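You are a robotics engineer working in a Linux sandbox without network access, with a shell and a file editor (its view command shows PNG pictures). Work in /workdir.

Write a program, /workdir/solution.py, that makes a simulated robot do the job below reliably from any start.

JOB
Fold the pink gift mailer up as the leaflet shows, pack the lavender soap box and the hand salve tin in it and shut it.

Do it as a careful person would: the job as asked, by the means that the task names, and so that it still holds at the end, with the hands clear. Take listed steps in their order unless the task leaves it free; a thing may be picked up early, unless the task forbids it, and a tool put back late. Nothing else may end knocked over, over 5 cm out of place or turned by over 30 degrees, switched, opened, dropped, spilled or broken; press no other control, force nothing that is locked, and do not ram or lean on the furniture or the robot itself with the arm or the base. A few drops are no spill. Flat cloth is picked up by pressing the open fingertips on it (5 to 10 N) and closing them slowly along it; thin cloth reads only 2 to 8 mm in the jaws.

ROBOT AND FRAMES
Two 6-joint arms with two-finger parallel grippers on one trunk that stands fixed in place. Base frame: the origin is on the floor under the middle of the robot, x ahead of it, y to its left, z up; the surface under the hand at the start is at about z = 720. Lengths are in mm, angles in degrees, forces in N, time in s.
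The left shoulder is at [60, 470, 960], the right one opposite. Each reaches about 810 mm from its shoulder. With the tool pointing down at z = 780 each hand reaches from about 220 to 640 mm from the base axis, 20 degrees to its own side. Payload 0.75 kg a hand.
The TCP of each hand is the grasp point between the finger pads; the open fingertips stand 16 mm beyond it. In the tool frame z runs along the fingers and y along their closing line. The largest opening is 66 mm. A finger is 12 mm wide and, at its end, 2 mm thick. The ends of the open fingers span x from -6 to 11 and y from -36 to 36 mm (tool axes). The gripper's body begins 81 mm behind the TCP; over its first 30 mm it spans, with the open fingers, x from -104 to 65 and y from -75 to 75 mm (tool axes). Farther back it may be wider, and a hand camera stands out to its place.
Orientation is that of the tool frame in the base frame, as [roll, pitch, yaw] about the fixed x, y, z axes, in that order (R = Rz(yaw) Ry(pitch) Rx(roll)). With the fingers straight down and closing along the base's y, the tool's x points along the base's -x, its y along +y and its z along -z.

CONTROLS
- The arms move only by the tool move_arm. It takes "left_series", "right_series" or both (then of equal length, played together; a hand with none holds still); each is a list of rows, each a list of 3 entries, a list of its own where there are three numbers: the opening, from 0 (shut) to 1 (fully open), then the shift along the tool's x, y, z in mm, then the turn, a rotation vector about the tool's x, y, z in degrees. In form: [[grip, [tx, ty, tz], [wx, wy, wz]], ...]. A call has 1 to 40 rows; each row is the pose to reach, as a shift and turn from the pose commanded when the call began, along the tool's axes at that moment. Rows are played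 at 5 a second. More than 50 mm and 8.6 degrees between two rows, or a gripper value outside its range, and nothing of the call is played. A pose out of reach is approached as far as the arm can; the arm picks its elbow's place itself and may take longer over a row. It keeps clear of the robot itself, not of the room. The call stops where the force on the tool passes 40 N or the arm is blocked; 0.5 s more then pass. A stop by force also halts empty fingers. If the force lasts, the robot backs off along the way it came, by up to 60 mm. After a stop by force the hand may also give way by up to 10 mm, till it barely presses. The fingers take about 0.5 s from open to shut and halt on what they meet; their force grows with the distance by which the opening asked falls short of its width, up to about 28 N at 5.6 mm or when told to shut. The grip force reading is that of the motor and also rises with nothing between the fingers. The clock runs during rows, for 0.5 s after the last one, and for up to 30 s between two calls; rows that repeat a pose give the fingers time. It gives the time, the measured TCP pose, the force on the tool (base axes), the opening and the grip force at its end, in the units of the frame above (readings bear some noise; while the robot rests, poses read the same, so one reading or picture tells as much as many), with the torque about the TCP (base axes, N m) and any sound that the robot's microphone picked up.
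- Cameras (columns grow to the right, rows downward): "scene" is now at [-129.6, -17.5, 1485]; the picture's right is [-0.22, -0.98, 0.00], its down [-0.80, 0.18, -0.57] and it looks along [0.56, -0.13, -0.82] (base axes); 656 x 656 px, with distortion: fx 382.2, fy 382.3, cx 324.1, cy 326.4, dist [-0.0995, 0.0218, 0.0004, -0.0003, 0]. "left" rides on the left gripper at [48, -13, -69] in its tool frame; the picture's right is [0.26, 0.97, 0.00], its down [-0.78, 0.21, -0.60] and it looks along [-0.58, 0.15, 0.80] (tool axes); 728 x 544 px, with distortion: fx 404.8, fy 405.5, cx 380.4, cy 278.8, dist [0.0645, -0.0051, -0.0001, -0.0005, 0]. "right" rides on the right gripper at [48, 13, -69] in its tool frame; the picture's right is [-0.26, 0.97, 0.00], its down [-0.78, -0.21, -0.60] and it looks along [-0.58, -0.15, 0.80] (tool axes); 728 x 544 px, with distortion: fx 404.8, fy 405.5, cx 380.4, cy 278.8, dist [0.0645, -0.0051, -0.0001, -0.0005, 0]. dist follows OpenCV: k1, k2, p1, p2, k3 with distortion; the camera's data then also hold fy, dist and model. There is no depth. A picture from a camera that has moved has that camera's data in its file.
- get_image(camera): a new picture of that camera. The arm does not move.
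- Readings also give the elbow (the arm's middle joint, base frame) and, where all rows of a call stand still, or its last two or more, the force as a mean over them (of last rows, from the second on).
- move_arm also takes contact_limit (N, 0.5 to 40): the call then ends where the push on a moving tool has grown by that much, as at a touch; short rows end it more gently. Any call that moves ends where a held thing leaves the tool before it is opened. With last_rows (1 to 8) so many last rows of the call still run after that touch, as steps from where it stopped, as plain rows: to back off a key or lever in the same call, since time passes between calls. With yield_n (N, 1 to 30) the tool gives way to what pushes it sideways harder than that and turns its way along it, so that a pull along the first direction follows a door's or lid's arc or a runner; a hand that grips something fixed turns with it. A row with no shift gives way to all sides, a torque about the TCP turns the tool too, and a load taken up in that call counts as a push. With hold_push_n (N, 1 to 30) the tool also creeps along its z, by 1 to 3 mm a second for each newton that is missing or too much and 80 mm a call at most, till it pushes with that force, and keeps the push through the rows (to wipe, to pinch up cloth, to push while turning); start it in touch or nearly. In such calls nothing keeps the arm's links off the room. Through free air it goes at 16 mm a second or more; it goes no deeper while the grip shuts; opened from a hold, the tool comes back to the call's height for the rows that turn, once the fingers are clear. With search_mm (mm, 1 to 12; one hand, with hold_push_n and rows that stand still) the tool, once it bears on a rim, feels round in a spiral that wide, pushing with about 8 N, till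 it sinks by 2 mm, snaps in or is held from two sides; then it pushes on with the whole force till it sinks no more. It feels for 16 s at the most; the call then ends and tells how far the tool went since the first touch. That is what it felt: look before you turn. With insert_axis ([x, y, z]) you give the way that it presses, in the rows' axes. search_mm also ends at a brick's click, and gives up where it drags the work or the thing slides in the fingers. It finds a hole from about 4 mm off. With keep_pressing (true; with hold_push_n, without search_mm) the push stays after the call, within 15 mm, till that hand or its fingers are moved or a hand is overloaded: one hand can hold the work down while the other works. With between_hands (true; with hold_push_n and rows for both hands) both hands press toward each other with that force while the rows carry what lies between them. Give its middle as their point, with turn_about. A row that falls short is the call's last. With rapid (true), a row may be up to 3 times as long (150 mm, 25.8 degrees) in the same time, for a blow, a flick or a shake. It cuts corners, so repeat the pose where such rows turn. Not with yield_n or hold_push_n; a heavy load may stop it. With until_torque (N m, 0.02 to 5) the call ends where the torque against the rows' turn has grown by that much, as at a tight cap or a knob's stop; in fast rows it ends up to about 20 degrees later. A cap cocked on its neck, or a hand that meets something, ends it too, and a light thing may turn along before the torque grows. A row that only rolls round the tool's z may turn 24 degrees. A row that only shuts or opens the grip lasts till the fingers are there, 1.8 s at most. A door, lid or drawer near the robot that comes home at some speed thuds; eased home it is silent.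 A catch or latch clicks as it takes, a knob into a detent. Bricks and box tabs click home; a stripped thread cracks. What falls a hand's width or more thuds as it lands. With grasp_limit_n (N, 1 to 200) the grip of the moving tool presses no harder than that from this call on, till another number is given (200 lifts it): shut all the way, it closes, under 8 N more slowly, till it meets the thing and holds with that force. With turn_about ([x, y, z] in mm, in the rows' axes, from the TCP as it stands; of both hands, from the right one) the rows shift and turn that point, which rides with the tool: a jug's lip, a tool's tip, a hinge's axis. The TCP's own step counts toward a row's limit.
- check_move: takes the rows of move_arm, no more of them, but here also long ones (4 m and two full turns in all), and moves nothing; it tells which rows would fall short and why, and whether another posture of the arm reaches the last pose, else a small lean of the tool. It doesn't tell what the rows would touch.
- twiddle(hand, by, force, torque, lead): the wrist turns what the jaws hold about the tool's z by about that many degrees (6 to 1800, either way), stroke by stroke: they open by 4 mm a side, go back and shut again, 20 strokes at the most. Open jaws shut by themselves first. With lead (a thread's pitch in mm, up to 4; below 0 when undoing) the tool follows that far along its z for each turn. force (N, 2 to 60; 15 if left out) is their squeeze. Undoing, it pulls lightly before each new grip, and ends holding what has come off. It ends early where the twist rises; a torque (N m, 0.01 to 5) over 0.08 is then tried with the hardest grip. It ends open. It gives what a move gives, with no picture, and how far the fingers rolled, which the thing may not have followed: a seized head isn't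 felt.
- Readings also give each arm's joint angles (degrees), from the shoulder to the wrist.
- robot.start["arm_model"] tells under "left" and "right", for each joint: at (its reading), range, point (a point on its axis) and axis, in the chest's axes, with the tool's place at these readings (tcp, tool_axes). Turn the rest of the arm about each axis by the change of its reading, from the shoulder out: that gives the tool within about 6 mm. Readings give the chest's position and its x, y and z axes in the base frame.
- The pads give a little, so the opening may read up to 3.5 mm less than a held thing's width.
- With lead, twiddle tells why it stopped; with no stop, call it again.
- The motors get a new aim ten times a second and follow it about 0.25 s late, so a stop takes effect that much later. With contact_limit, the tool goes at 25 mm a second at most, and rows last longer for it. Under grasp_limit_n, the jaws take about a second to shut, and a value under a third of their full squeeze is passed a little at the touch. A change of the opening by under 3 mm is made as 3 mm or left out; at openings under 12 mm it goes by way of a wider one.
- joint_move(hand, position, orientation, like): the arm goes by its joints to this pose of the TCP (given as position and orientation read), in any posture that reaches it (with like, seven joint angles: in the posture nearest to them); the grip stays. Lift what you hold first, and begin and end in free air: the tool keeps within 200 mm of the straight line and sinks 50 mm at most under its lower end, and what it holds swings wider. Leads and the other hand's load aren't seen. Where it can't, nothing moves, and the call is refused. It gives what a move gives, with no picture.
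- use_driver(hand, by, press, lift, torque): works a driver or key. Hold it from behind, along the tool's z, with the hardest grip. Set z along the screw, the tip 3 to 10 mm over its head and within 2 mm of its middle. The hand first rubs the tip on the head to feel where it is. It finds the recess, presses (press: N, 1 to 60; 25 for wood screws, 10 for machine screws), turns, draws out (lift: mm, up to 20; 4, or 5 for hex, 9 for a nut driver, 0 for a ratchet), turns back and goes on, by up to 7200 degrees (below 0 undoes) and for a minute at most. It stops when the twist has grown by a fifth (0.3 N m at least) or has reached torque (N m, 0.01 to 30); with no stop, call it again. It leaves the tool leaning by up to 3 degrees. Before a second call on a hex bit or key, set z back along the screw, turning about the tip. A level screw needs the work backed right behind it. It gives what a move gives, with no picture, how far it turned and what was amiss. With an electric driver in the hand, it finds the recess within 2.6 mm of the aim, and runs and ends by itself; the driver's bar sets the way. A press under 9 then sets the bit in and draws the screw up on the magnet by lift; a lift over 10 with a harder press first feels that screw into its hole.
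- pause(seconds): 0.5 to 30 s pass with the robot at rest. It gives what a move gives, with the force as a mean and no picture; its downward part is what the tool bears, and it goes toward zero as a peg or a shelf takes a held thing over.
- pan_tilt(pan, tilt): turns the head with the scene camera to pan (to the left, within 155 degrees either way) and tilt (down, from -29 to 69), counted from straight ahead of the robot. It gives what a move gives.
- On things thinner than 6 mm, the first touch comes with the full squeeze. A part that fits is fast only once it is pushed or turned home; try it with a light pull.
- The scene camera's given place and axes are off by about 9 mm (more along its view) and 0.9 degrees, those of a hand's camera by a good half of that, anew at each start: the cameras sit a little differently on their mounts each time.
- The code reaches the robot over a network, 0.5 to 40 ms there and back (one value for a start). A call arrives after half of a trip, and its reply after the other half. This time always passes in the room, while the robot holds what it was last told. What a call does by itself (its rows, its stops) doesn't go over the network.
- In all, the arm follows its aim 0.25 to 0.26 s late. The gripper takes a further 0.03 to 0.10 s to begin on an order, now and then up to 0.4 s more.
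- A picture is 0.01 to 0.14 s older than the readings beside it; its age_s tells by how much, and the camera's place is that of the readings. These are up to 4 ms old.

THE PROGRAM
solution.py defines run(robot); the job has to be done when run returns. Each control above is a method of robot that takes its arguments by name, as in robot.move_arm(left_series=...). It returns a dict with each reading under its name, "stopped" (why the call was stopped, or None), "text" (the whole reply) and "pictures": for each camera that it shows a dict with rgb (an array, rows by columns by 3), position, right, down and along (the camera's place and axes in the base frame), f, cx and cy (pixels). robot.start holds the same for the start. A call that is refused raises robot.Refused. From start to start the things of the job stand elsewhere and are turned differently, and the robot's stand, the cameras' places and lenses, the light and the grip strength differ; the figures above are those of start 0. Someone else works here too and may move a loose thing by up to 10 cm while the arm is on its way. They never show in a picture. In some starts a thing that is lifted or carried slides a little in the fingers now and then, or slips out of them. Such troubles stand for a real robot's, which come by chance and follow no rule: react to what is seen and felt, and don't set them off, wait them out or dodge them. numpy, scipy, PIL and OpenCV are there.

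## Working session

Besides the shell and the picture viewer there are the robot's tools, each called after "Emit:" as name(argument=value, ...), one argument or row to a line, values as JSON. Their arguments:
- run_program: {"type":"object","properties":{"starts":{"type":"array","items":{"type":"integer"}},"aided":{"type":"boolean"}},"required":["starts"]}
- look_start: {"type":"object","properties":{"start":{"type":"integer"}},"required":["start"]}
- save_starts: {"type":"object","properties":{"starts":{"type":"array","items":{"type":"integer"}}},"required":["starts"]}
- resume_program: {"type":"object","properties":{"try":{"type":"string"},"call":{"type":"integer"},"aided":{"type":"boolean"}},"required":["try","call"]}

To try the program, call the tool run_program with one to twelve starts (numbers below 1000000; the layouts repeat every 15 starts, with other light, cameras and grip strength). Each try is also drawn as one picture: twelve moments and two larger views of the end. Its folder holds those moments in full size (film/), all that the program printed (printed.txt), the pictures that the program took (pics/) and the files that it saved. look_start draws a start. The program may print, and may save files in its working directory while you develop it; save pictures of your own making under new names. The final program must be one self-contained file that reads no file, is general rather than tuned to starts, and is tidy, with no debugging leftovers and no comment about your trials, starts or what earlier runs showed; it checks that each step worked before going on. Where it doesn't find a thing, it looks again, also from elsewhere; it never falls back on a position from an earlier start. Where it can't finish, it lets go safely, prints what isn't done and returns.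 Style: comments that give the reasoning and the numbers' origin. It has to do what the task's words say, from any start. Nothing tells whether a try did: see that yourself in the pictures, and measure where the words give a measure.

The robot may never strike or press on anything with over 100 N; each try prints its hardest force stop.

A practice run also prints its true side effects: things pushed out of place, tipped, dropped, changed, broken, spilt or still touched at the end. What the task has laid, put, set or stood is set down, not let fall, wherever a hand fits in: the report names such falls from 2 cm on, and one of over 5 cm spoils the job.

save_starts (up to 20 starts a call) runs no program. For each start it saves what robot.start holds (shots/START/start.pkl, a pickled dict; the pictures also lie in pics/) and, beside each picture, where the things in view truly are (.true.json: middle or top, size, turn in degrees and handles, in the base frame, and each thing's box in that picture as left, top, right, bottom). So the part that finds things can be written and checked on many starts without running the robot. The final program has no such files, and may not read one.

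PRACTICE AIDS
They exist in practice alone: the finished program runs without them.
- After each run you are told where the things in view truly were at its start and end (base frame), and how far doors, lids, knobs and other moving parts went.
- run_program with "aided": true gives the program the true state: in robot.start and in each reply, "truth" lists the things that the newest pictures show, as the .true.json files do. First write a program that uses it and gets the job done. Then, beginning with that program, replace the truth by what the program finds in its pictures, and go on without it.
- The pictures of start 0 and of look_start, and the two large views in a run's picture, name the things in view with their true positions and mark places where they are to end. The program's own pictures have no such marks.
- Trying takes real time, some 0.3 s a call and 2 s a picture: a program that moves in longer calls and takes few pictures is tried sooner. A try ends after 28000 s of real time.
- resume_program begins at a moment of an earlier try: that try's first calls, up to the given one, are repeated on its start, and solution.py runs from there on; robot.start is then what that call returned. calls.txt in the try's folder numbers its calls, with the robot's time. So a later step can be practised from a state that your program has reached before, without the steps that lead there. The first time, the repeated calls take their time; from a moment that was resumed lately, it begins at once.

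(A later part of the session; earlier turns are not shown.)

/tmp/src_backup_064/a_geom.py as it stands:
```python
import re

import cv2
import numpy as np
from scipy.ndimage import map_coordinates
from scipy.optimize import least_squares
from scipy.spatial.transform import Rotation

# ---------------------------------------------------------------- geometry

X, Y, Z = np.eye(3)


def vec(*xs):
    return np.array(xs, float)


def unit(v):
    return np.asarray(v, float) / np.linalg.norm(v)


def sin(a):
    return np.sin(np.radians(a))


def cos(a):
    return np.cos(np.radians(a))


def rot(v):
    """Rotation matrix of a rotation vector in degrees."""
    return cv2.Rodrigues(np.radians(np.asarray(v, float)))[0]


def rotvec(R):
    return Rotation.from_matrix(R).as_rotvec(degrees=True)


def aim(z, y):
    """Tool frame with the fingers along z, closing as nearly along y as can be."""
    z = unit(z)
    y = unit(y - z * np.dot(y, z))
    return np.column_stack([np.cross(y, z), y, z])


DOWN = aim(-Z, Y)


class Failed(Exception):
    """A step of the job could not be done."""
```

Emit:
run_program(
  starts=[0],
  aided=true,
)

```text
start 0: the program ran to its end; ended at 317 s after 164 calls; force stops 0; side effects: gift mailer left roll is still touched; picture: runs/066_start0/film.png
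truly, at the start (base frame, mm): pink gift mailer middle [312.0, -7.0, 721.0], turned -114.0 degrees; lavender soap box middle [301.0, -417.0, 733.0], turned -76.0 degrees; pink gift mailer inside top [316.0, -9.0, 723.0], turned -114.0 degrees; hand salve tin middle [393.0, -401.0, 732.0], turned -80.0 degrees; pink gift mailer front wall middle [229.0, 29.0, 721.0], turned to 0.0 degrees (shut 90.0, open 0.0); pink gift mailer right outer wall middle [262.0, -122.0, 721.0], turned to -0.0 degrees (shut 90.0, open 0.0); pink gift mailer back wall middle [395.0, -43.0, 721.0], turned to -0.0 degrees (shut 90.0, open 0.0); pink gift mailer right wall top middle [248.0, -154.0, 721.0], turned to 0.0 degrees (shut 90.0, open 0.0); pink gift mailer right back ear middle [347.0, -149.0, 721.0], turned to 0.0 degrees (shut 90.0, open 0.0); pink gift mailer left outer wall middle [362.0, 107.0, 721.0], turned to -0.0 degrees (shut 90.0, open 0.0); pink gift mailer right inner wall middle [234.0, -185.0, 721.0], turned to 0.0 degrees (shut 90.0, open 0.0); outer shower door middle [168.0, -645.0, 944.0], slid to 0.0 (shut 0.0, open 580.0); pink gift mailer left front ear middle [276.0, 135.0, 721.0], turned to -0.0 degrees (shut 90.0, open 0.0); pink gift mailer left back ear middle [440.0, 64.0, 721.0], turned to 0.0 degrees (shut 90.0, open 0.0); pink gift mailer left wall top middle [376.0, 139.0, 721.0], turned to 0.0 degrees (shut 90.0, open 0.0); pink gift mailer lid middle [476.0, -79.0, 721.0], turned to -0.0 degrees (shut 90.0, open 0.0)
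truly, at the end (base frame, mm): pink gift mailer middle [289.0, 19.0, 722.0], turned -91.0 degrees; lavender soap box middle [301.0, -417.0, 733.0], turned -76.0 degrees; pink gift mailer inside top [293.0, 19.0, 723.0], turned -91.0 degrees; hand salve tin middle [393.0, -401.0, 732.0], turned -80.0 degrees; pink gift mailer left wall top middle [292.0, 179.0, 721.0], turned to 0.2 degrees (shut 90.0, open 0.0); pink gift mailer right back ear middle [377.0, -86.0, 743.0], turned to 55.7 degrees (shut 90.0, open 0.0); pink gift mailer left inner wall middle [292.0, 214.0, 722.0], turned to -0.0 degrees (shut 90.0, open 0.0); pink gift mailer left outer wall middle [291.0, 144.0, 721.0], turned to -0.0 degrees (shut 90.0, open 0.0); pink gift mailer right lid wing middle [468.0, -88.0, 722.0], turned to 0.1 degrees (shut 90.0, open 0.0); pink gift mailer left front ear middle [202.0, 137.0, 722.0], turned to 0.1 degrees (shut 90.0, open 0.0); pink gift mailer right outer wall middle [288.0, -105.0, 722.0], turned to 0.1 degrees (shut 90.0, open 0.0); pink gift mailer left back ear middle [380.0, 134.0, 722.0], turned to 0.1 degrees (shut 90.0, open 0.0); pink gift mailer right wall top middle [287.0, -140.0, 722.0], turned to 0.1 degrees (shut 90.0, open 0.0); pink gift mailer back wall middle [380.0, 18.0, 722.0], turned to -0.0 degrees (shut 90.0, open 0.0); pink gift mailer right inner wall middle [287.0, -175.0, 722.0], turned to -0.0 degrees (shut 90.0, open 0.0); pink gift mailer lid middle [469.0, 17.0, 722.0], turned to 0.0 degrees (shut 90.0, open 0.0)
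truly, parts that move: pink gift mailer front wall turns from 90 (shut) to 0 (open) degrees: 0 at the start, 0 to 0 on the way, 0 at the end; pink gift mailer right outer wall turns from 90 (shut) to 0 (open) degrees: -0 at the start, -0 to 0.1 on the way, 0.1 at the end; pink gift mailer back wall turns from 90 (shut) to 0 (open) degrees: -0 at the start, -0 to -0 on the way, -0 at the end; pink gift mailer right wall top turns from 90 (shut) to 0 (open) degrees: 0 at the start, 0 to 0.2 on the way, 0.1 at the end; pink gift mailer right back ear turns from 90 (shut) to 0 (open) degrees: 0 at the start, 0 to 104 on the way, 55.7 at the end; pink gift mailer left outer wall turns from 90 (shut) to 0 (open) degrees: -0 at the start, -0 to 0.1 on the way, -0 at the end; pink gift mailer right inner wall turns from 90 (shut) to 0 (open) degrees: 0 at the start, 0 to 0 on the way, -0 at the end; outer shower door slides from 0 (shut) to 580 (open) mm: 0 at the start, 0 to 0 on the way, 0 at the end
 [-1.3 -8.6] 0.5 | r miss [ 1 0 -1] F [-1 2 12] w 66 f+/back:-1 f-/right back ear:1 f-/table:0
[82] tilted: rbe=38 | off [-1.3 -8.6] 0.5 | r miss [ 1 -0 -2] F [ 5 -3 14] w 61 f+/back:-1 f-/right back ear:0
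   see [300.9  16.5 -90.9] 0.96 {'back': 0} err [ 8.7 -1.6 -0.4]
   see [354.8   9.3 -93.5] 0.95 {'back': 0} err [ 8.4 -2.4 -0.5]
MARK moved call 92 t 157.3
   press left h 1.3 slant 5.7 F [-1.1  2.3 15.3]
   see [355.6   8.6 -93.5] 0.94 {'back': 0} err [ 8.8 -2.4 -0.4]
[99] under: rbe=27 | off [-1.9 -8.9] 0.4 | r miss [-6 -2 2] F [ 0 2 -2] w 33
RETRY 99 the right hand cannot reach [437. -96. 739.] [('raise_back', 1023), ('take_flat_ear', 999), ('go', 302), ('play', 281), ('aims', 202)]
[99] failed: | off [-1.9 -8.9] 0.4
MARK fail2 call 99 t 171.6
   see [350.5  16.9 -93.3] 0.96 {'back': 0} err [ 8.5 -2.2 -0.5]
   see [296.3  17.1 -90.3] 0.95 {'back': 0} err [ 8.7 -1.6 -0.3]
   press left h 0.7 slant 0.1 F [-1.  -0.5 21.7]
   see [296.6  17.2 -90.4] 0.93 {'back': 0} err [ 8.8 -1.4 -0.5]
[121] nipped: rbe=19 | off [-1.4 -8.9] 0.4 | r miss [-1 -3 -1] F [-3 0 11] w 63 f+/back:-1 f-/table:-0
[122] tilted: rbe=56 | off [-1.4 -8.9] 0.4 | r miss [-0 -4 -3] F [ 5 -3 13] w 54 f+/back:-0 f-/right back ear:1
   see [296.4  16.7 -90.3] 0.92 {'back': 0} err [ 8.7 -1.8 -0.4]
   see [355.6  10.3 -94.2] 0.93 {'back': 0} err [ 8.6 -2.1 -0.2]
MARK moved call 132 t 245.7
   press left h 1.2 slant 5.7 F [-2.2  0.7 16.6]
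   see [355.7  10.3 -94.2] 0.93 {'back': 1} err [ 8.7 -2.1 -0.4]
[139] under: rbe=30 | off [-1.4 -8.8] 0.4 | r miss [-8 -5 2] F [ 1 -0 -2] w 33
RETRY 139 the right hand cannot reach [436. -95. 739.] [('raise_back', 1023), ('take_flat_ear', 999), ('go', 302), ('play', 281), ('aims', 202)]
[139] failed: | off [-1.4 -8.8] 0.4
MARK fail3 call 139 t 260.2
   see [351.6  13.3 -94. ] 0.93 {'back': 0} err [ 8.3 -1.8 -0.4]
   see [295.9  18.2 -90.7] 0.92 {'back': 0} err [ 8.9 -1.2 -0.5]
   press left h 1.1 slant 0.0 F [-0.2 -2.5 18.1]
   see [296.5  17.5 -90.6] 0.90 {'back': 0} err [ 8.7 -1.5 -0.5]
[161] nipped: rbe=35 | off [-1.4 -8.8] 0.6 | r miss [-2 -5 -1] F [-3 1 10] w 50 f+/back:-1 f-/table:0
[162] tilted: rbe=87 | off [-1.4 -9.5] 0.4 | r miss [ -5 -7 -10] F [ 2 -1 5] w 27 f+/back:-1 f+/right back ear:-2 f-/right back ear:1
RETRY 164 the fingers slid over the card's edge [('raise_back', 1023), ('take_flat_ear', 982), ('nip', 965), ('check', 57)]
[164] failed: rbe=56 | off [ -0.9 -11.3] -0.5
MARK fail4 call 164 t 317.1
STOP the fingers slid over the card's edge
```

```bash
cd /workdir && wc -l src/* dev/* && cat src/a_geom.py src/b_arm.py
```

```text
      59 src/a_geom.py
     298 src/b_arm.py
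     351 src/c_vision.py
      57 src/d_calib.py
      81 src/e_job.py
     396 src/f_fold.py
     246 src/g_pack.py
      44 src/h_run.py
   54880 dev/avg.pkl
      53 dev/base.py
       6 dev/build.py
     111 dev/bundle.py
      22 dev/calfit.py
       8 dev/core.py
      77 dev/dry.py
      25 dev/e1.py
       2 dev/e10.py
      23 dev/e11.py
      30 dev/e12.py
      15 dev/e13.py
      11 dev/e14.py
       5 dev/e15.py
      42 dev/e16.py
      52 dev/e17.py
      33 dev/e18.py
       7 dev/e19.py
      12 dev/e2.py
      44 dev/e20.py
      33 dev/e21.py
      15 dev/e22.py
       3 dev/e23.py
       3 dev/e24.py
       7 dev/e25.py
       8 dev/e26.py
       7 dev/e27.py
       7 dev/e28.py
      19 dev/e3.py
      19 dev/e30.py
      18 dev/e31.py
       5 dev/e32.py
      20 dev/e4.py
      13 dev/e40.py
       2 dev/e5.py
      20 dev/e6.py
      13 dev/e7.py
      25 dev/e8.py
       3 dev/e9.py
      31 dev/errmodel.py
     113 dev/g_pack_old.txt
      51 dev/geo.py
      84 dev/harness.py
      28 dev/kin.py
      38 dev/lib.py
      15 dev/mont.py
      14 dev/rollbase.py
       8 dev/t1.py
      13 dev/v1.py
      28 dev/v2.py
      13 dev/v3.py
      13 dev/v4.py
      15 dev/vis0.py
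   57694 total
import re
from collections import namedtuple
from contextlib import suppress

import cv2
import numpy as np
from scipy.ndimage import map_coordinates
from scipy.optimize import least_squares
from scipy.spatial.transform import Rotation

# ---------------------------------------------------------------- geometry

X, Y, Z = np.eye(3)


def vec(*xs):
    return np.array(xs, float)


def unit(v):
    return np.asarray(v, float) / np.linalg.norm(v)


def sin(a):
    return np.sin(np.radians(a))


def cos(a):
    return np.cos(np.radians(a))


def rot(v):
    """Rotation matrix of a rotation vector in degrees."""
    return cv2.Rodrigues(np.radians(np.asarray(v, float)))[0]


def rotvec(R):
    return Rotation.from_matrix(R).as_rotvec(degrees=True)


def aim(z, y):
    """Tool frame with the fingers along z, closing as nearly along y as can be."""
    z = unit(z)
    y = unit(y - z * np.dot(y, z))
    return np.column_stack([np.cross(y, z), y, z])


DOWN = aim(-Z, Y)


class Failed(Exception):
    """A step of the job could not be done."""


def check(holds, otherwise):
    if not holds:
        raise Failed(otherwise)


# ---------------------------------------------------------------- the arms

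# Link lengths and joint ranges are those of robot.start["arm_model"].
UPPER = vec(60, 0, 300)
FOREARM = 300.0
HAND = 199.8
RANGE = np.array([[-175, 175], [-104, 70], [2, 178], [-175, 175], [-105, 126], [-175, 175]], float)
FLANGE = np.array([[0, 0, 1], [0, 1, 0], [-1, 0, 0]], float)
# Friction leaves each joint this far (degrees) behind its aim, whichever way it last moved: so much
# when it bears nothing, and so much more for each N m.
BAND = vec(0.27, 0.1, 0.09, 0.22, 0.13, 0.42)
BAND_LOADED = vec(0, 0.097, 0.155, 0.15, 0.18, 0)
# Degrees by which each joint sags for each N m of the arm's own weight.
SAG = vec(0, 0.165, 0.155, 0.6, 0.6, 0)
# Degrees by which each joint gives for each N m that a push on the fingers puts on it.
GIVE = vec(1.2, 0.24, 0.26, 1.5, 1.3, 1.5)
OPENING = 66.0
# Middle of the fingers' ends in the tool frame.
TIP = vec(2.5, 0, 16)


class Arm:
    """Kinematics of one arm, with the errors of its readings that calibration finds."""

    def __init__(self, name, reading):
        self.name = name
        self.side = 1.0 if name == "left" else -1.0
        self.shoulder = vec(60, 470 * self.side, 960)
        # Errors: joint zeros (6), shift (3) and lean (2) of the stand, shift and turn of the camera (6).
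        self.errors = np.zeros(17)
        self.grip = 1.0
        self.way = np.zeros(6)
        self.push = np.zeros(3)
        self.bearing = np.zeros(3)
        self.read(reading)
        self.command = self.nominal(self.q)
        self.goal = self.pose()
        picture = reading["pictures"][name]
        p, R = self.command
        self.mount = R.T @ (picture["position"] - p), R.T @ axes_of(picture)

    def read(self, reading):
        # The pose is given more finely than the joint angles, so they are worked back from it.
        near = np.array(reading[self.name + "_joint angles"], float)[[0, 1, 3, 4, 5, 6]]
        R = Rotation.from_euler("xyz", reading[self.name + "_orientation"], degrees=True).as_matrix()
        q = self.solve(np.array(reading[self.name + "_position"], float), R, near)
        self.q = near if q is None else q
        self.width = reading[self.name + "_gripper_width"]
        self.force = np.array(reading[self.name + "_wrist_force"], float)

    def nominal(self, q):
        s = self.side
        upper = rot(-s * q[0] * Z) @ rot(q[1] * Y)
        fore = upper @ rot((q[2] - 90) * Y)
        hand = fore @ rot(-s * q[3] * X) @ rot(q[4] * Y) @ rot(-s * q[5] * X)
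        return self.shoulder + upper @ UPPER + fore[:, 0] * FOREARM + hand[:, 0] * HAND, hand @ FLANGE

    def solve(self, p, R, near):
        """Joint angles for a pose as read (elbow up), or None where it is out of reach.

        near: joint angles to keep close to, or the sign that the wrist's bend shall have."""
        s = self.side
        d = p - HAND * R[:, 2] - self.shoulder
        far, upper = np.linalg.norm(d), np.linalg.norm(UPPER)
        if far >= upper + FOREARM:
            return None
        crook = np.degrees(np.arctan2(UPPER[0], UPPER[2]))
        at_shoulder = np.degrees(np.arccos((upper**2 + far**2 - FOREARM**2) / (2 * upper * far)))
        at_elbow = np.degrees(np.arccos((upper**2 + FOREARM**2 - far**2) / (2 * upper * FOREARM)))
        q0 = -s * np.degrees(np.arctan2(d[1], d[0]))
        q1 = 90 - np.degrees(np.arcsin(d[2] / far)) - at_shoulder - crook
        q2 = 180 + crook - at_elbow
        M = (rot(-s * q0 * Z) @ rot((q1 + q2 - 90) * Y)).T @ R @ FLANGE.T
        a, b, c = np.degrees([np.arctan2(M[1, 0], -M[2, 0]), np.arccos(np.clip(M[0, 0], -1, 1)),
                              np.arctan2(M[0, 1], M[0, 2])])
        both = [vec(q0, q1, q2, -s * a, b, -s * c),
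                vec(q0, q1, q2, -s * a % 360 - 180, -b, -s * c % 360 - 180)]
        if np.isscalar(near):
            return both[int(near < 0)]
        return min(both, key=lambda q: np.abs(q - near).sum())

    def pose(self, q=None, errors=None):
        """Where the fingertips' middle truly is, and the tool's axes."""
        e = self.errors if errors is None else errors
        p, R = self.nominal((self.q if q is None else q) + e[:6])
        lean = rot([e[9], e[10], 0])
        return self.shoulder + e[6:9] + lean @ (p + R @ TIP - self.shoulder), lean @ R

    def joints(self, tip, R, near):
        """The joint readings at which the fingertips truly are at this pose, or None."""
        e = self.errors
        back = rot([e[9], e[10], 0]).T
        q = self.solve(self.shoulder + back @ (tip - R @ TIP - self.shoulder - e[6:9]), back @ R, near)
        if q is None:
            return None
        q = q - e[:6]
        # An elbow under 20 degrees is all but stretched, and the friction offset could put it out of reach.
        inside = (q > RANGE[:, 0] + 1.5).all() and (q < RANGE[:, 1] - 1.5).all() and q[2] > 20
        return q if inside else None

    def camera(self, q=None, errors=None):
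        e = self.errors if errors is None else errors
        tip, R = self.pose(q, e)
        return tip + R @ (self.mount[0] + e[11:14] - TIP), R @ rot(e[14:17]) @ self.mount[1]

    def torques(self, q, push):
        """Torques on the joints (N m): from the arm's weight, and from a force that pushes the fingertips."""
        s = self.side
        upper = rot(-s * q[0] * Z) @ rot(q[1] * Y)
        fore = upper @ rot((q[2] - 90) * Y)
        p, R = self.nominal(q)
        elbow, wrist = self.shoulder + upper @ UPPER, p - HAND * R[:, 2]
        pivots = np.array([self.shoulder, self.shoulder, elbow, wrist, wrist, wrist])
        axes = np.array([-s * Z, upper[:, 1], upper[:, 1], -s * fore[:, 0], (fore @ rot(-s * q[3] * X))[:, 1],
                         -s * R[:, 2]])

        def of(force, at, joints):
            return 1e-3 * (np.cross(at - pivots, force) * axes).sum(1) * (np.arange(6) < joints)

        # Masses of the maker's links: upper arm, forearm, wrist and gripper.
        weight = (of(-7.75 * Z, 0.3 * self.shoulder + 0.7 * elbow, 2) + of(-7.16 * Z, 0.37 * elbow + 0.63 * wrist, 3)
                  + of(-1.13 * Z, wrist + 45 * R[:, 2], 5) + of(-5.89 * Z, p + R @ vec(-12, 0, -100), 6))
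        return weight, of(push, p + R @ (TIP + self.bearing), 6)

    def lead(self, q, force):
        """How far the aim must lie from q for the arm to come to rest at q, pressing with this force."""
        weight, push = self.torques(q, -force)
        return self.way * (BAND + BAND_LOADED * np.abs(weight + push)) - SAG * weight - GIVE * push

    def row(self, q, grip):
        p0, R0 = self.command
        p, R = self.nominal(q)
        return [float(np.clip(grip, 0, 1)), (R0.T @ (p - p0)).tolist(), rotvec(R0.T @ R).tolist()]

    def aims(self, path):
        """Joint aims for a path of true poses, each led by the friction band."""
        near = self.joints(*self.goal, self.q)
        near = self.q if near is None else near
        out = []
        for tip, R, grip, force in path:
            q = self.joints(tip, R, near)
            if q is None:
                raise Failed(f"the {self.name} hand cannot reach {np.round(tip)}")
            # The lead changes sides over 0.25 degrees of travel, so that a joint that stands is left alone.
            self.way = np.clip(self.way + (q - near) / 0.125, -1, 1)
            out.append((q + self.lead(q, force), grip))
            near = q
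        return out


def between(a, b, n):
    """n poses on the straight way from pose a to pose b, b being the last."""
    turn = rotvec(a[1].T @ b[1])
    return [(a[0] + (b[0] - a[0]) * k / n, a[1] @ rot(turn * k / n)) for k in range(1, n + 1)]


def rows_for(a, b, step, turn):
    return max(1, int(np.ceil(max(np.linalg.norm(b[0] - a[0]) / step,
                                  np.linalg.norm(rotvec(a[1].T @ b[1])) / turn))))


class Hands:
    """Moves both arms along paths of true fingertip poses."""

    def __init__(self, robot):
        self.robot = robot
        self.left, self.right = self.arms = Arm("left", robot.start), Arm("right", robot.start)
        self.reply = robot.start
        for arm in self.arms:
            self.set_joints(arm, arm.q)

    def call(self, control, **arguments):
        try:
            self.reply = getattr(self.robot, control)(**arguments)
        except self.robot.Refused as why:
            raise Failed(f"{control} was refused: {why}") from None
        for arm in self.arms:
            arm.read(self.reply)

    def set_joints(self, arm, q):
        """Joint move: it can bend the wrist the other way, and it fixes the commanded pose, which is never told."""
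        p, R = arm.nominal(q)
        self.call("joint_move", hand=arm.name, position=p.tolist(), like=np.insert(q, 2, 0).tolist(),
                  orientation=Rotation.from_matrix(R).as_euler("xyz", degrees=True).tolist())
        arm.aimed, arm.command = q, (p, R)

    def send(self, aims, **options):
        """Plays joint aims (with the grip) for one or both arms; steps too long for a row are split."""
        last = {arm: arm.aimed for arm in aims}
        rows = {arm: [] for arm in aims}
        for k in range(max(len(a) for a in aims.values())):
            now = {arm: a[min(k, len(a) - 1)] for arm, a in aims.items()}
            n = max(rows_for(arm.nominal(last[arm]), arm.nominal(q), 47, 8.2) for arm, (q, _) in now.items())
            for arm, (q, grip) in now.items():
                rows[arm] += [(last[arm] + (q - last[arm]) * i / n, grip) for i in range(1, n + 1)]
                last[arm] = q
        done = 0
        while done < len(rows[arm]):
            series = {arm.name + "_series": [arm.row(*r) for r in a[done:done + 40]] for arm, a in rows.items()}
            self.call("move_arm", **series, **options)
            why = self.reply["stopped"]
            row = re.search(r"row (\d+)", why or "")
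            done = min(done + (int(row[1]) if row else 40), len(rows[arm]))
            short = [arm for arm in aims if f"{arm.name} hand out of reach" in self.reply["text"]]
            # Card that slides out from between the fingers counts as a lost hold, but is no reason to stop.
            failed = short or why and "left the tool" not in why
            for arm, a in rows.items():
                arm.aimed, arm.grip = a[done - 1]
                arm.command = arm.nominal(arm.aimed)
            # A stop leaves the commanded pose unknown by a centimetre or so, so it is set anew.
            for arm in aims if why or short else ():
                if failed:
                    self.set_joints(arm, arm.q + arm.lead(arm.q, np.zeros(3)))
                    arm.goal, arm.push = arm.pose(), np.zeros(3)
                else:
                    self.set_joints(arm, arm.aimed)
            if failed:
                raise Failed("a move was stopped: " + (why or "out of reach"))

    def play(self, paths, **options):
        """paths: for each arm a list of (tip, axes, grip), one a row."""
        aims = {arm: arm.aims(path) for arm, path in paths.items()}
        for arm, path in paths.items():
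            arm.goal, arm.push = path[-1][:2], path[-1][3]
        self.send(aims, **options)

    def path(self, arm, stops, step=35.0, turn=7.0):
        """Rows through stops (tip, axes, grip, force to press with); None keeps what went before."""
        out, pose, grip, push = [], arm.goal, arm.grip, arm.push
        for stop in stops:
            tip, R, g, f = (tuple(stop) + (None,) * 4)[:4]
            to = (pose[0] if tip is None else np.asarray(tip, float), pose[1] if R is None else R)
            f = push if f is None else f * np.ones(3)
            n = max(rows_for(pose, to, step, turn), int(np.linalg.norm(f - push) / 5))
            if g is not None and abs(g - grip) > 0.05:
                n = max(n, 3)
            grip = grip if g is None else g
            out += [(p, A, grip, push + (f - push) * (k + 1) / n) for k, (p, A) in enumerate(between(pose, to, n))]
            pose, push = to, f
        return out

    def go(self, arm, *stops, step=35.0, turn=7.0, **options):
        self.play({arm: self.path(arm, stops, step, turn)}, **options)

    def both(self, left, right, step=35.0, turn=7.0):
        self.play({arm: self.path(arm, stops, step, turn) for arm, stops in zip(self.arms, (left, right))})

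    def swing(self, arm, tip, R, grip=None):
        """Rows to a pose by way of the joints, which never leaves their ranges."""
        start = arm.joints(*arm.goal, arm.q)
        start = arm.q if start is None else start
        end = arm.joints(tip, R, np.sign(start[4]))
        if end is None:
            raise Failed(f"the {arm.name} hand cannot reach {np.round(tip)}")
        n = int(np.abs(end - start).max() / 7) + 1
        return [(*arm.pose(start + (end - start) * k / n), arm.grip if grip is None else grip, np.zeros(3))
                for k in range(1, n + 1)]


    def reach(self, arm, tip, R, grip, off):
        """Rows that swing the hand to tip + off, then go straight on to tip."""
        rows = self.swing(arm, tip + off, R, grip)
        straight = between(rows[-1], (tip, R), rows_for(rows[-1], (tip, R), 25, 7))
        return rows + [(p, A, grip, np.zeros(3)) for p, A in straight]

    def bend_wrist(self, arm, tip, R, sign):
        """Goes to a pose in free air with the wrist bent the way that sign tells."""
        q = arm.joints(tip, R, sign)
        if q is None:
            raise Failed(f"the {arm.name} hand cannot reach {np.round(tip)}")
        self.set_joints(arm, q)
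        arm.goal = tip, R

    def let_go(self, arm, *stops):
        """Ends a press, lifts off and goes on through stops."""
        self.go(arm, (None, None, None, 0), (arm.goal[0] + 10 * Z,), *stops)

    def go_home(self, *arms):
        """Takes hands out to the sides, clear of the mailer and of the scene camera's view of it."""
        homes = {arm: vec(330, 300 * arm.side, 930) for arm in arms}
        for arm in arms:
            if arm.q[4] < 0:
                self.bend_wrist(arm, homes[arm], DOWN, 1)
        self.play({arm: self.swing(arm, homes[arm], DOWN, 1.0) for arm in arms})

    def withdraw(self):
        """Lets go of whatever the hands touch, wherever a step broke off, and takes them home."""
        for arm in self.arms:
            arm.bearing = np.zeros(3)
            tip, R = arm.goal = arm.pose()
            stops = [(tip, R, max(arm.width + 8, 16) / OPENING, 0), (tip - 40 * R[:, 2] + 15 * Z,),
                     (tip - 40 * R[:, 2] + 70 * Z,), (tip - 40 * R[:, 2] + vec(0, 110 * arm.side, 80),)]
            for stop in stops if abs(tip[1]) < 280 or tip[2] < 850 else ():
                # A stop that is out of reach is left out; the others still lead away from the work.
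                with suppress(Failed):
                    self.go(arm, stop, grasp_limit_n=200)
        self.go_home(*self.arms)
```

```bash
cd /workdir && cat src/c_vision.py
```

```text
# ---------------------------------------------------------------- pictures


def axes_of(picture):
    u, _, vt = np.linalg.svd(np.column_stack([picture["right"], picture["down"], picture["along"]]))
    return u @ vt


class View:
    """A picture with its camera's pose and the colour maps that the fits use."""

    def __init__(self, picture, pose=None, thin=11):
        self.rgb = np.asarray(picture["rgb"])
        self.f = vec(picture["f"], picture.get("fy", picture["f"]))
        self.c = vec(picture["cx"], picture["cy"])
        self.dist = np.array(picture.get("dist", np.zeros(5)), float)
        self.pose = pose or (np.array(picture["position"], float), axes_of(picture))
        smooth = cv2.GaussianBlur(self.rgb.astype(np.float32), (0, 0), 0.8)
        r, g, b = np.moveaxis(smooth, -1, 0)
        self.light = r + g + b + 30
        # Wood, paper and the robot have as much green as the mean of red and blue, in any light. The card
        # lacks a tenth of its light in green, lit or shaded. The lower quartile stands for the colour cast.
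        share = (r + b - 2 * g) / self.light
        share -= np.percentile(share[::4, ::4], 25)
        self.magenta = share * self.light
        # The card has 0.7 to 0.8 times as much blue as red, the soap box more blue than red.
        self.pink = ((share > 0.055) & (b < 0.92 * r)).astype(np.uint8)
        self.purple = ((share > 0.04) & (b > 0.92 * r) & (self.light > 150)).astype(np.uint8)
        self.green = ((share < -0.04) & (g > 0.95 * r)).astype(np.uint8)
        # Dark grey areas are the robot, unless they are thin (in pixels), as the card's cut edges are.
        grey = (np.abs(share) < 0.055) & (r - b < 0.27 * r) & (r < 0.5 * np.percentile(r[::4, ::4], 99))
        kernel = np.ones((thin, thin))
        self.hidden = cv2.dilate(cv2.morphologyEx(grey.astype(np.uint8), cv2.MORPH_OPEN, kernel), np.ones((thin + 2,) * 2))
        self.hidden[:4] = self.hidden[-4:] = self.hidden[:, :4] = self.hidden[:, -4:] = 1

    def project(self, points, pose=None):
        C, R = pose or self.pose
        P = (points - C) @ R
        xy = P[..., :2] / np.maximum(P[..., 2:], 1e-3)
        x, y = xy[..., 0], xy[..., 1]
        k1, k2, p1, p2 = self.dist[:4]
        r = np.minimum(x * x + y * y, 3.0)
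        k = 1 + k1 * r + k2 * r * r
        bent = np.stack([x * k + 2 * p1 * x * y + p2 * (r + 2 * x * x),
                         y * k + 2 * p2 * x * y + p1 * (r + 2 * y * y)], -1)
        return bent * self.f + self.c

    def rays(self, pixels):
        K = np.array([[self.f[0], 0, self.c[0]], [0, self.f[1], self.c[1]], [0, 0, 1]])
        xy = cv2.undistortPoints(np.asarray(pixels, float).reshape(-1, 1, 2), K, self.dist).reshape(-1, 2)
        return np.column_stack([xy, np.ones(len(xy))]) @ self.pose[1].T

    def on_plane(self, pixels, z):
        C, rays = self.pose[0], self.rays(pixels)
        return C + rays * ((z - C[2]) / rays[:, 2:])

    def sample(self, image, pixels, order=0, outside=0):
        return map_coordinates(image, [pixels[..., 1], pixels[..., 0]], order=order, cval=outside)

    def across(self, points, along, outward):
        """The pixels of points on an edge, and the picture's direction across the edge, outward."""
        at = self.project(points)
        t = self.project(points + 0.5 * along) - at
        n = np.stack([t[:, 1], -t[:, 0]], 1) / (np.linalg.norm(t, axis=1, keepdims=True) + 1e-9)
        return at, n * np.sign(((self.project(points + 0.5 * outward) - at) * n).sum(1, keepdims=True))

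    def find_edges(self, points, along, outward, reach):
        """For points on the card's outline: where the pink ends, within reach pixels across the edge."""
        at, n = self.across(points, along, outward)
        s = np.arange(-reach - 3, reach + 3.01, 0.5)
        line = at[:, None] + n[:, None] * s[:, None]
        colour, hidden = self.sample(self.magenta, line, 1), self.sample(self.hidden, line, outside=1)
        drop = np.zeros_like(colour)
        drop[:, 6:-6] = (colour[:, 4:-8] - colour[:, 8:-4]) * self.sample(self.pink, line)[:, 2:-10]
        drop[hidden > 0] = 0
        i, j = np.arange(len(at)), np.clip((drop * np.exp(-0.5 * (s / reach) ** 2)).argmax(1), 1, len(s) - 2)
        before, peak, after = drop[i, j - 1], drop[i, j], drop[i, j + 1]
        finer = np.clip(0.5 * (before - after) / (before - 2 * peak + after - 1e-6), -1, 1)
        seen = (hidden[:, len(s) // 2] == 0) & ((points - self.pose[0]) @ self.pose[1][:, 2] > 20)
        # Grain makes steps of up to 8 in this colour; the edge of shaded card makes one of about 18.
        return seen, seen & (peak > 10), at + n * (s[j] + 0.5 * finer)[:, None], n


# ---------------------------------------------------------------- the mailer

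TABLE = 720.0
CARD = 2.7
# The die line in the mailer's own frame (mm): origin in the middle of the floor, u to the right,
# v toward the lid. Each panel: parent, a point on its crease, the crease's axis, and its outline,
# anticlockwise. Panels of the left side are mirror images of those of the right.
EAR = [(89.75, 62.3), (141, 62.3), (144.8, 66.4), (144.9, 104), (119.7, 118), (89.75, 120)]
HALF = {
    "back ear": ("back", (89.75, 0), -Y, EAR),
    "front ear": ("front", (89.75, 0), -Y, [(u, -v) for u, v in EAR[::-1]]),
    "outer": ("floor", (93.2, 0), -Y, [(93.2, -60.4), (156.3, -60.4), (156.3, 60.4), (93.2, 60.4)]),
    "top": ("outer", (156.3, 0), -Y, [(156.3, -56.6), (163.1, -56.3), (163.1, 56.3), (156.3, 56.6)]),
    "inner": ("top", (163.1, 0), -Y, [(163.1, -56.3), (224.1, -53.4), (224.1, 53.4), (163.1, 56.3)]),
    "wing": ("lid", (81.7, 0), -Y, [(81.7, 124), (96.1, 127.8), (108, 135.8), (117.9, 146.1), (127.3, 158.8),
                                    (136, 173.3), (136.1, 211.4), (81.7, 230.6)]),
}
PANELS = {
    "floor": (None, (0, 0), X, [(-93.2, -59.1), (93.2, -59.1), (93.2, 59.1), (-93.2, 59.1)]),
    "front": ("floor", (0, -59.1), -X, [(-89.75, -121.9), (-11, -121.9), (-7.5, -114), (0, -111), (7.5, -114),
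                                        (11, -121.9), (89.75, -121.9), (89.75, -59.1), (-89.75, -59.1)]),
    "back": ("floor", (0, 59.1), X, [(-89.75, 59.1), (89.75, 59.1), (89.75, 122.1), (-89.75, 122.1)]),
    "lid": ("back", (0, 122.1), X, [(-81.7, 122.1), (81.7, 122.1), (81.7, 236.6), (-81.7, 236.6)]),
    "tuck": ("lid", (0, 236.6), X, [(-77.5, 236.6), (77.5, 236.6), (77.5, 276.5), (71.4, 287.6), (60.1, 293.8),
                                    (-60.1, 293.8), (-71.4, 287.6), (-77.5, 276.5)]),
}
for _side, _s in (("right", 1), ("left", -1)):
    for _name, (_parent, _at, _axis, _outline) in HALF.items():
        PANELS[f"{_side} {_name}"] = (f"{_side} {_parent}" if _parent in HALF else _parent, (_s * _at[0], 0),
                                      _s * _axis, [(_s * u, v) for u, v in _outline[::_s]])
CREASES = list(PANELS)[1:]


def die_map():
    """The number of the panel at each half millimetre of a 600 mm square round the floor's middle, or -1."""
    cells = np.full((1201, 1201), -1, np.int16)
    for k, (_, _, _, outline) in enumerate(PANELS.values()):
        cv2.fillPoly(cells, [np.int32(np.round(2 * np.array(outline) + 600))], k)
    return cells


def panel_edges(spacing=3.5):
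    """Points along the panels' edges: panel, place, direction along the edge and out of the panel."""
    out = []
    for k, (_, _, _, outline) in enumerate(PANELS.values()):
        for a, b in zip(outline, outline[1:] + outline[:1]):
            a, d = vec(*a, 0), vec(*b, 0) - vec(*a, 0)
            count = int(np.linalg.norm(d) / spacing)
            points = [a + d * (i + 1) / (count + 1) for i in range(count)]
            # The tabs on the inner walls' ends are left out of the outline.
            out += [(k, p, unit(d), np.cross(unit(d), Z)) for p in points if abs(p[0]) < 224 or not 17 < abs(p[1]) < 45]
    return [np.array(column) for column in zip(*out)]


DIE = die_map()
EDGE_PANEL, EDGE_AT, EDGE_ALONG, EDGE_OUT = panel_edges()


class Mailer:
    """Where the mailer lies and how far each crease is folded (degrees)."""

    def __init__(self, x, y, yaw, folds=None):
        self.x, self.y, self.yaw = self.place = vec(x, y, yaw)
        self.folds = dict.fromkeys(CREASES, 0.0) | (folds or {})
        self.R = rot(yaw * Z)
        self.frames = {"floor": (self.R, self.at(0, 0))}

    def at(self, u, v, w=0.0):
        return vec(self.x, self.y, TABLE) + self.R @ vec(u, v, w)

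    def way(self, u, v, w):
        return self.R @ unit([u, v, w])

    def frame(self, panel):
        """Turn and shift that take a panel's points from the die line to where they are now."""
        if panel not in self.frames:
            parent, (u, v), axis, _ = PANELS[panel]
            R, t = self.frame(parent)
            turn, pivot = rot(self.folds[panel] * axis), vec(u, v, CARD / 2)
            self.frames[panel] = R @ turn, t + R @ (pivot - turn @ pivot)
        return self.frames[panel]

    def on(self, panel, u, v, w=0.0):
        R, t = self.frame(panel)
        return t + R @ vec(u, v, w)

    def folded(self, folds):
        return Mailer(*self.place, self.folds | folds)

    def moved(self, place):
        return Mailer(*place, self.folds)

    def plane(self, panel):
        """The innermost panel that lies about in one plane with this one."""
        return self.plane(PANELS[panel][0]) if abs(self.folds.get(panel, 90)) < 35 else panel

    def shown(self, view, pixels):
        """The number of the panel that each pixel should show, or -1."""
        rays = view.rays(pixels)
        nearest, panel = np.full(len(rays), np.inf), np.full(len(rays), -1)
        for k, name in enumerate(PANELS):
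            R, t = self.frame(name)
            eye, d = R.T @ (view.pose[0] - t), rays @ R
            far = (CARD * (eye[2] > 0) - eye[2]) / (d[:, 2] + 1e-12)
            cell = np.clip(2 * (eye[:2] + far[:, None] * d[:, :2]) + 600.5, 0, 1200).astype(int)
            hit = (far > 0) & (far < nearest) & (DIE[cell[:, 1], cell[:, 0]] == k)
            nearest[hit], panel[hit] = far[hit], k
        return panel

    def edges(self, view, which=slice(None)):
        """Points on the edges of the panels' faces that look at the camera, with their two directions."""
        R, t = (np.array(column)[EDGE_PANEL[which]] for column in zip(*map(self.frame, PANELS)))
        at, along, out = (np.einsum("nij,nj->ni", R, a[which]) for a in (EDGE_AT, EDGE_ALONG, EDGE_OUT))
        inner_face = ((view.pose[0] - t) * R[:, :, 2]).sum(1, keepdims=True) > 0
        return t + at + inner_face * CARD * R[:, :, 2], along, out

    def silhouette(self, view):
        """Which edge points have card on one side and none on the other, as the camera sees them."""
        at, n = view.across(*self.edges(view))
        inside, near, beyond = (self.shown(view, at + k * n) >= 0 for k in (-1.5, 1, 3))
        return np.nonzero(inside & ~near & ~beyond)[0]


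def search(view, around, span, turn, steps=8):
    """The place on a grid, within span mm and turn degrees, with the most pink just inside the silhouette only."""
    shifts = np.linspace(-span, span, 2 * steps + 1)
    grid = np.array([(dx, dy, 0) for dx in shifts for dy in shifts])
    margin = max(4.0, span / steps)
    best = -np.inf, None
    for angle in np.linspace(-turn, turn, 2 * int(np.ceil(2.5 * turn / margin)) + 1):
        m = around.moved(around.place + angle * Z)
        points, _, outward = m.edges(view, m.silhouette(view)[::3])
        scores = 0
        for sign in (1, -1):
            pixels = view.project(points - sign * margin * outward + grid[:, None])
            free = 1 - view.sample(view.hidden, pixels, outside=1)
            scores = scores + sign * ((view.sample(view.pink, pixels) - 0.5) * free).sum(-1)
        if scores.max() > best[0]:
            best = scores.max(), m.moved(m.place + grid[scores.argmax()])
    return best[1]


def fit_camera(view, mailer, reaches):
    """Moves the view's camera till the flat blank's outline fits; gives the count of edge points that agree."""
    points, along, outward = mailer.edges(view, mailer.silhouette(view))
    for reach in reaches:
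        seen, found, edge, n = view.find_edges(points, along, outward, reach)
        if found.sum() < 40:
            return 0
        C, R = view.pose

        def misses(x):
            pixels = view.project(points[found], (C + x[:3], rot(x[3:]) @ R))
            return np.r_[((pixels - edge[found]) * n[found]).sum(1), 0.02 * x[:3], 0.1 * x[3:]]

        fit = least_squares(misses, np.zeros(6), loss="cauchy", f_scale=reach / 4)
        view.pose = C + fit.x[:3], rot(fit.x[3:]) @ R
    good = (np.abs(fit.fun[:-6]) < 0.7).sum()
    return good if good > 0.6 * seen.sum() else 0


def carry_camera(view, seeming, mailer):
    """Moves the view's camera so that what seemed to lie at one place lies at the other."""
    turn = mailer.R @ seeming.R.T
    view.pose = mailer.at(0, 0) + turn @ (view.pose[0] - seeming.at(0, 0)), turn @ view.pose[1]


def locate_camera(view, mailer):
    """A hand camera's true pose from a picture of the flat blank; 6 degrees of error in the arm make 40 mm here."""
    carry_camera(view, search(view, mailer, 40, 7), mailer)
    return fit_camera(view, mailer, (14, 12, 10, 8, 5, 3, 3))


def fit_mailer(view, guess, free):
    """Fits the place, and the folds named in free (with their likely errors), to the silhouette.

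    Gives the mailer and the share of the silhouette in view that agrees with it."""
    def unpack(x):
        return Mailer(*x[:3], guess.folds | dict(zip(free, x[3:])))

    start = x = np.r_[guess.place, [guess.folds[name] for name in free]]
    sizes = np.r_[20, 20, 10, list(free.values())]
    for reach in (4, 3, 2, 2):
        which = unpack(x).silhouette(view)
        seen, found, edge, n = view.find_edges(*unpack(x).edges(view, which), reach)
        if found.sum() < 40:
            return guess, 0.0

        def misses(x):
            return ((view.project(unpack(x).edges(view, which[found])[0]) - edge[found]) * n[found]).sum(1)

        # Two steps of Gauss and Newton, in which points count the less the farther they miss.
        slopes = np.column_stack([(misses(x + step) - misses(x)) * 10 for step in 0.1 * np.eye(len(x))])
        for _ in range(2):
            miss = misses(x)
            weighted = slopes.T / (1 + (miss / (reach / 4)) ** 2)
            x = x - np.linalg.solve(weighted @ slopes + np.diag(sizes**-2.0), weighted @ miss + (x - start) / sizes**2)
    return unpack(x), (np.abs(misses(x)) < 0.8).sum() / seen.sum()


def likeliest(view, mailers):
    """Which of these mailers the picture shows: pink just where there is card, and each plane evenly lit."""
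    corners = np.concatenate([view.project(m.edges(view)[0]) for m in mailers])
    low, high = np.clip([corners.min(0) - 5, corners.max(0) + 5], 0, view.pink.shape[::-1]).astype(int)
    pixels = np.mgrid[low[0]:high[0], low[1]:high[1]].reshape(2, -1).T
    pixels = pixels[(view.hidden[pixels[:, 1], pixels[:, 0]] == 0) & (pixels.sum(1) % 2 == 0)]
    pink, light = view.pink[pixels[:, 1], pixels[:, 0]] > 0, np.log(view.light[pixels[:, 1], pixels[:, 0]])

    def misfit(mailer):
        panel = mailer.shown(view, pixels)
        planes = np.array([mailer.plane(name) for name in PANELS])[panel]
        uneven = [light[pink & (panel >= 0) & (planes == name)] for name in PANELS]
        # Upright card is a quarter darker than flat card; a pixel that far off counts almost as a wrong colour.
        return (pink != (panel >= 0)).sum() + sum(np.minimum(3 * np.abs(a - np.median(a)), 0.7).sum() for a in uneven if len(a))

    return min(mailers, key=misfit)


def find_blank(view):
    """Rough place of the flat blank anywhere in a picture."""
    rows, columns = np.nonzero(cv2.morphologyEx(view.pink, cv2.MORPH_OPEN, np.ones((7, 7))))
    spots = view.on_plane(np.column_stack([columns, rows])[::20], TABLE + CARD) if len(rows) else np.zeros((0, 3))
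    spots = spots[np.linalg.norm(spots[:, :2], axis=1) < 800]
    if len(spots) < 100:
        return None
    return search(view, search(view, Mailer(*np.median(spots[:, :2], axis=0), 0.0), 140, 180, 12), 12, 5)


# ---------------------------------------------------------------- the gifts

Gift = namedtuple("Gift", "name colour length width height slot")
# Slot is the place along u in the mailer: 7 mm stay between the two, and 20 to the wings.
SOAP = Gift("lavender soap box", "purple", 75, 50, 19, -28)
TIN = Gift("hand salve tin", "green", 49, 49, 17, 31)
# The tray's floor, the mailer's and the table all lie within 3 mm of this height.
FOOT = TABLE + 3


def find_gift(view, gift):
    """The middle of a gift's foot and the direction of its long side (degrees), or None."""
    _, parts, sizes, _ = cv2.connectedComponentsWithStats(getattr(view, gift.colour))
    mask = np.uint8((parts > 0) & (sizes[parts, cv2.CC_STAT_AREA] > 8))
    pixels = np.argwhere(mask)[:, ::-1]
    if len(pixels) < 15:
        return None
    spots = view.on_plane(pixels, FOOT + gift.height)[:, :2]
    reachable = (np.abs(spots - (400, 0)) < (260, 560)).all(1)
    if reachable.sum() < 15:
        return None
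    # The gift is where most of its colour lies within a circle of its own length.
    seeds = spots[reachable][::1 + reachable.sum() // 100]
    near = np.linalg.norm(spots - seeds[:, None], axis=2) < gift.length * 1.15
    hull = cv2.convexHull(np.int32(pixels[near[near.sum(1).argmax()]]))
    inside = cv2.fillConvexPoly(np.zeros_like(mask), hull, 1)
    # The white label lies in the middle of the top, so it tells the place from any side.
    _, parts, sizes, _ = cv2.connectedComponentsWithStats(cv2.erode(inside & (1 - mask), np.ones((3, 3))))
    largest = sizes[1:, cv2.CC_STAT_AREA].argmax() + 1 if len(sizes) > 1 else None
    labelled = largest is not None and sizes[largest, cv2.CC_STAT_AREA] > 0.12 * inside.sum()

    def rectangle(pixels, height):
        middle, (a, b), angle = cv2.minAreaRect(np.float32(view.on_plane(pixels, FOOT + height)[:, :2]))
        return vec(*middle, FOOT), angle if a > b else angle + 90, vec(max(a, b), min(a, b))

    middle, angle, size = rectangle(hull[:, 0], gift.height / 2)
    # Its sides, seen aslant, make it look up to 25 mm larger.
    if not (np.abs(size - (gift.length + 8, gift.width + 8)) < 20).all():
        return None
    return rectangle(np.argwhere(parts == largest)[:, ::-1], gift.height)[:2] if labelled else (middle, angle)
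```

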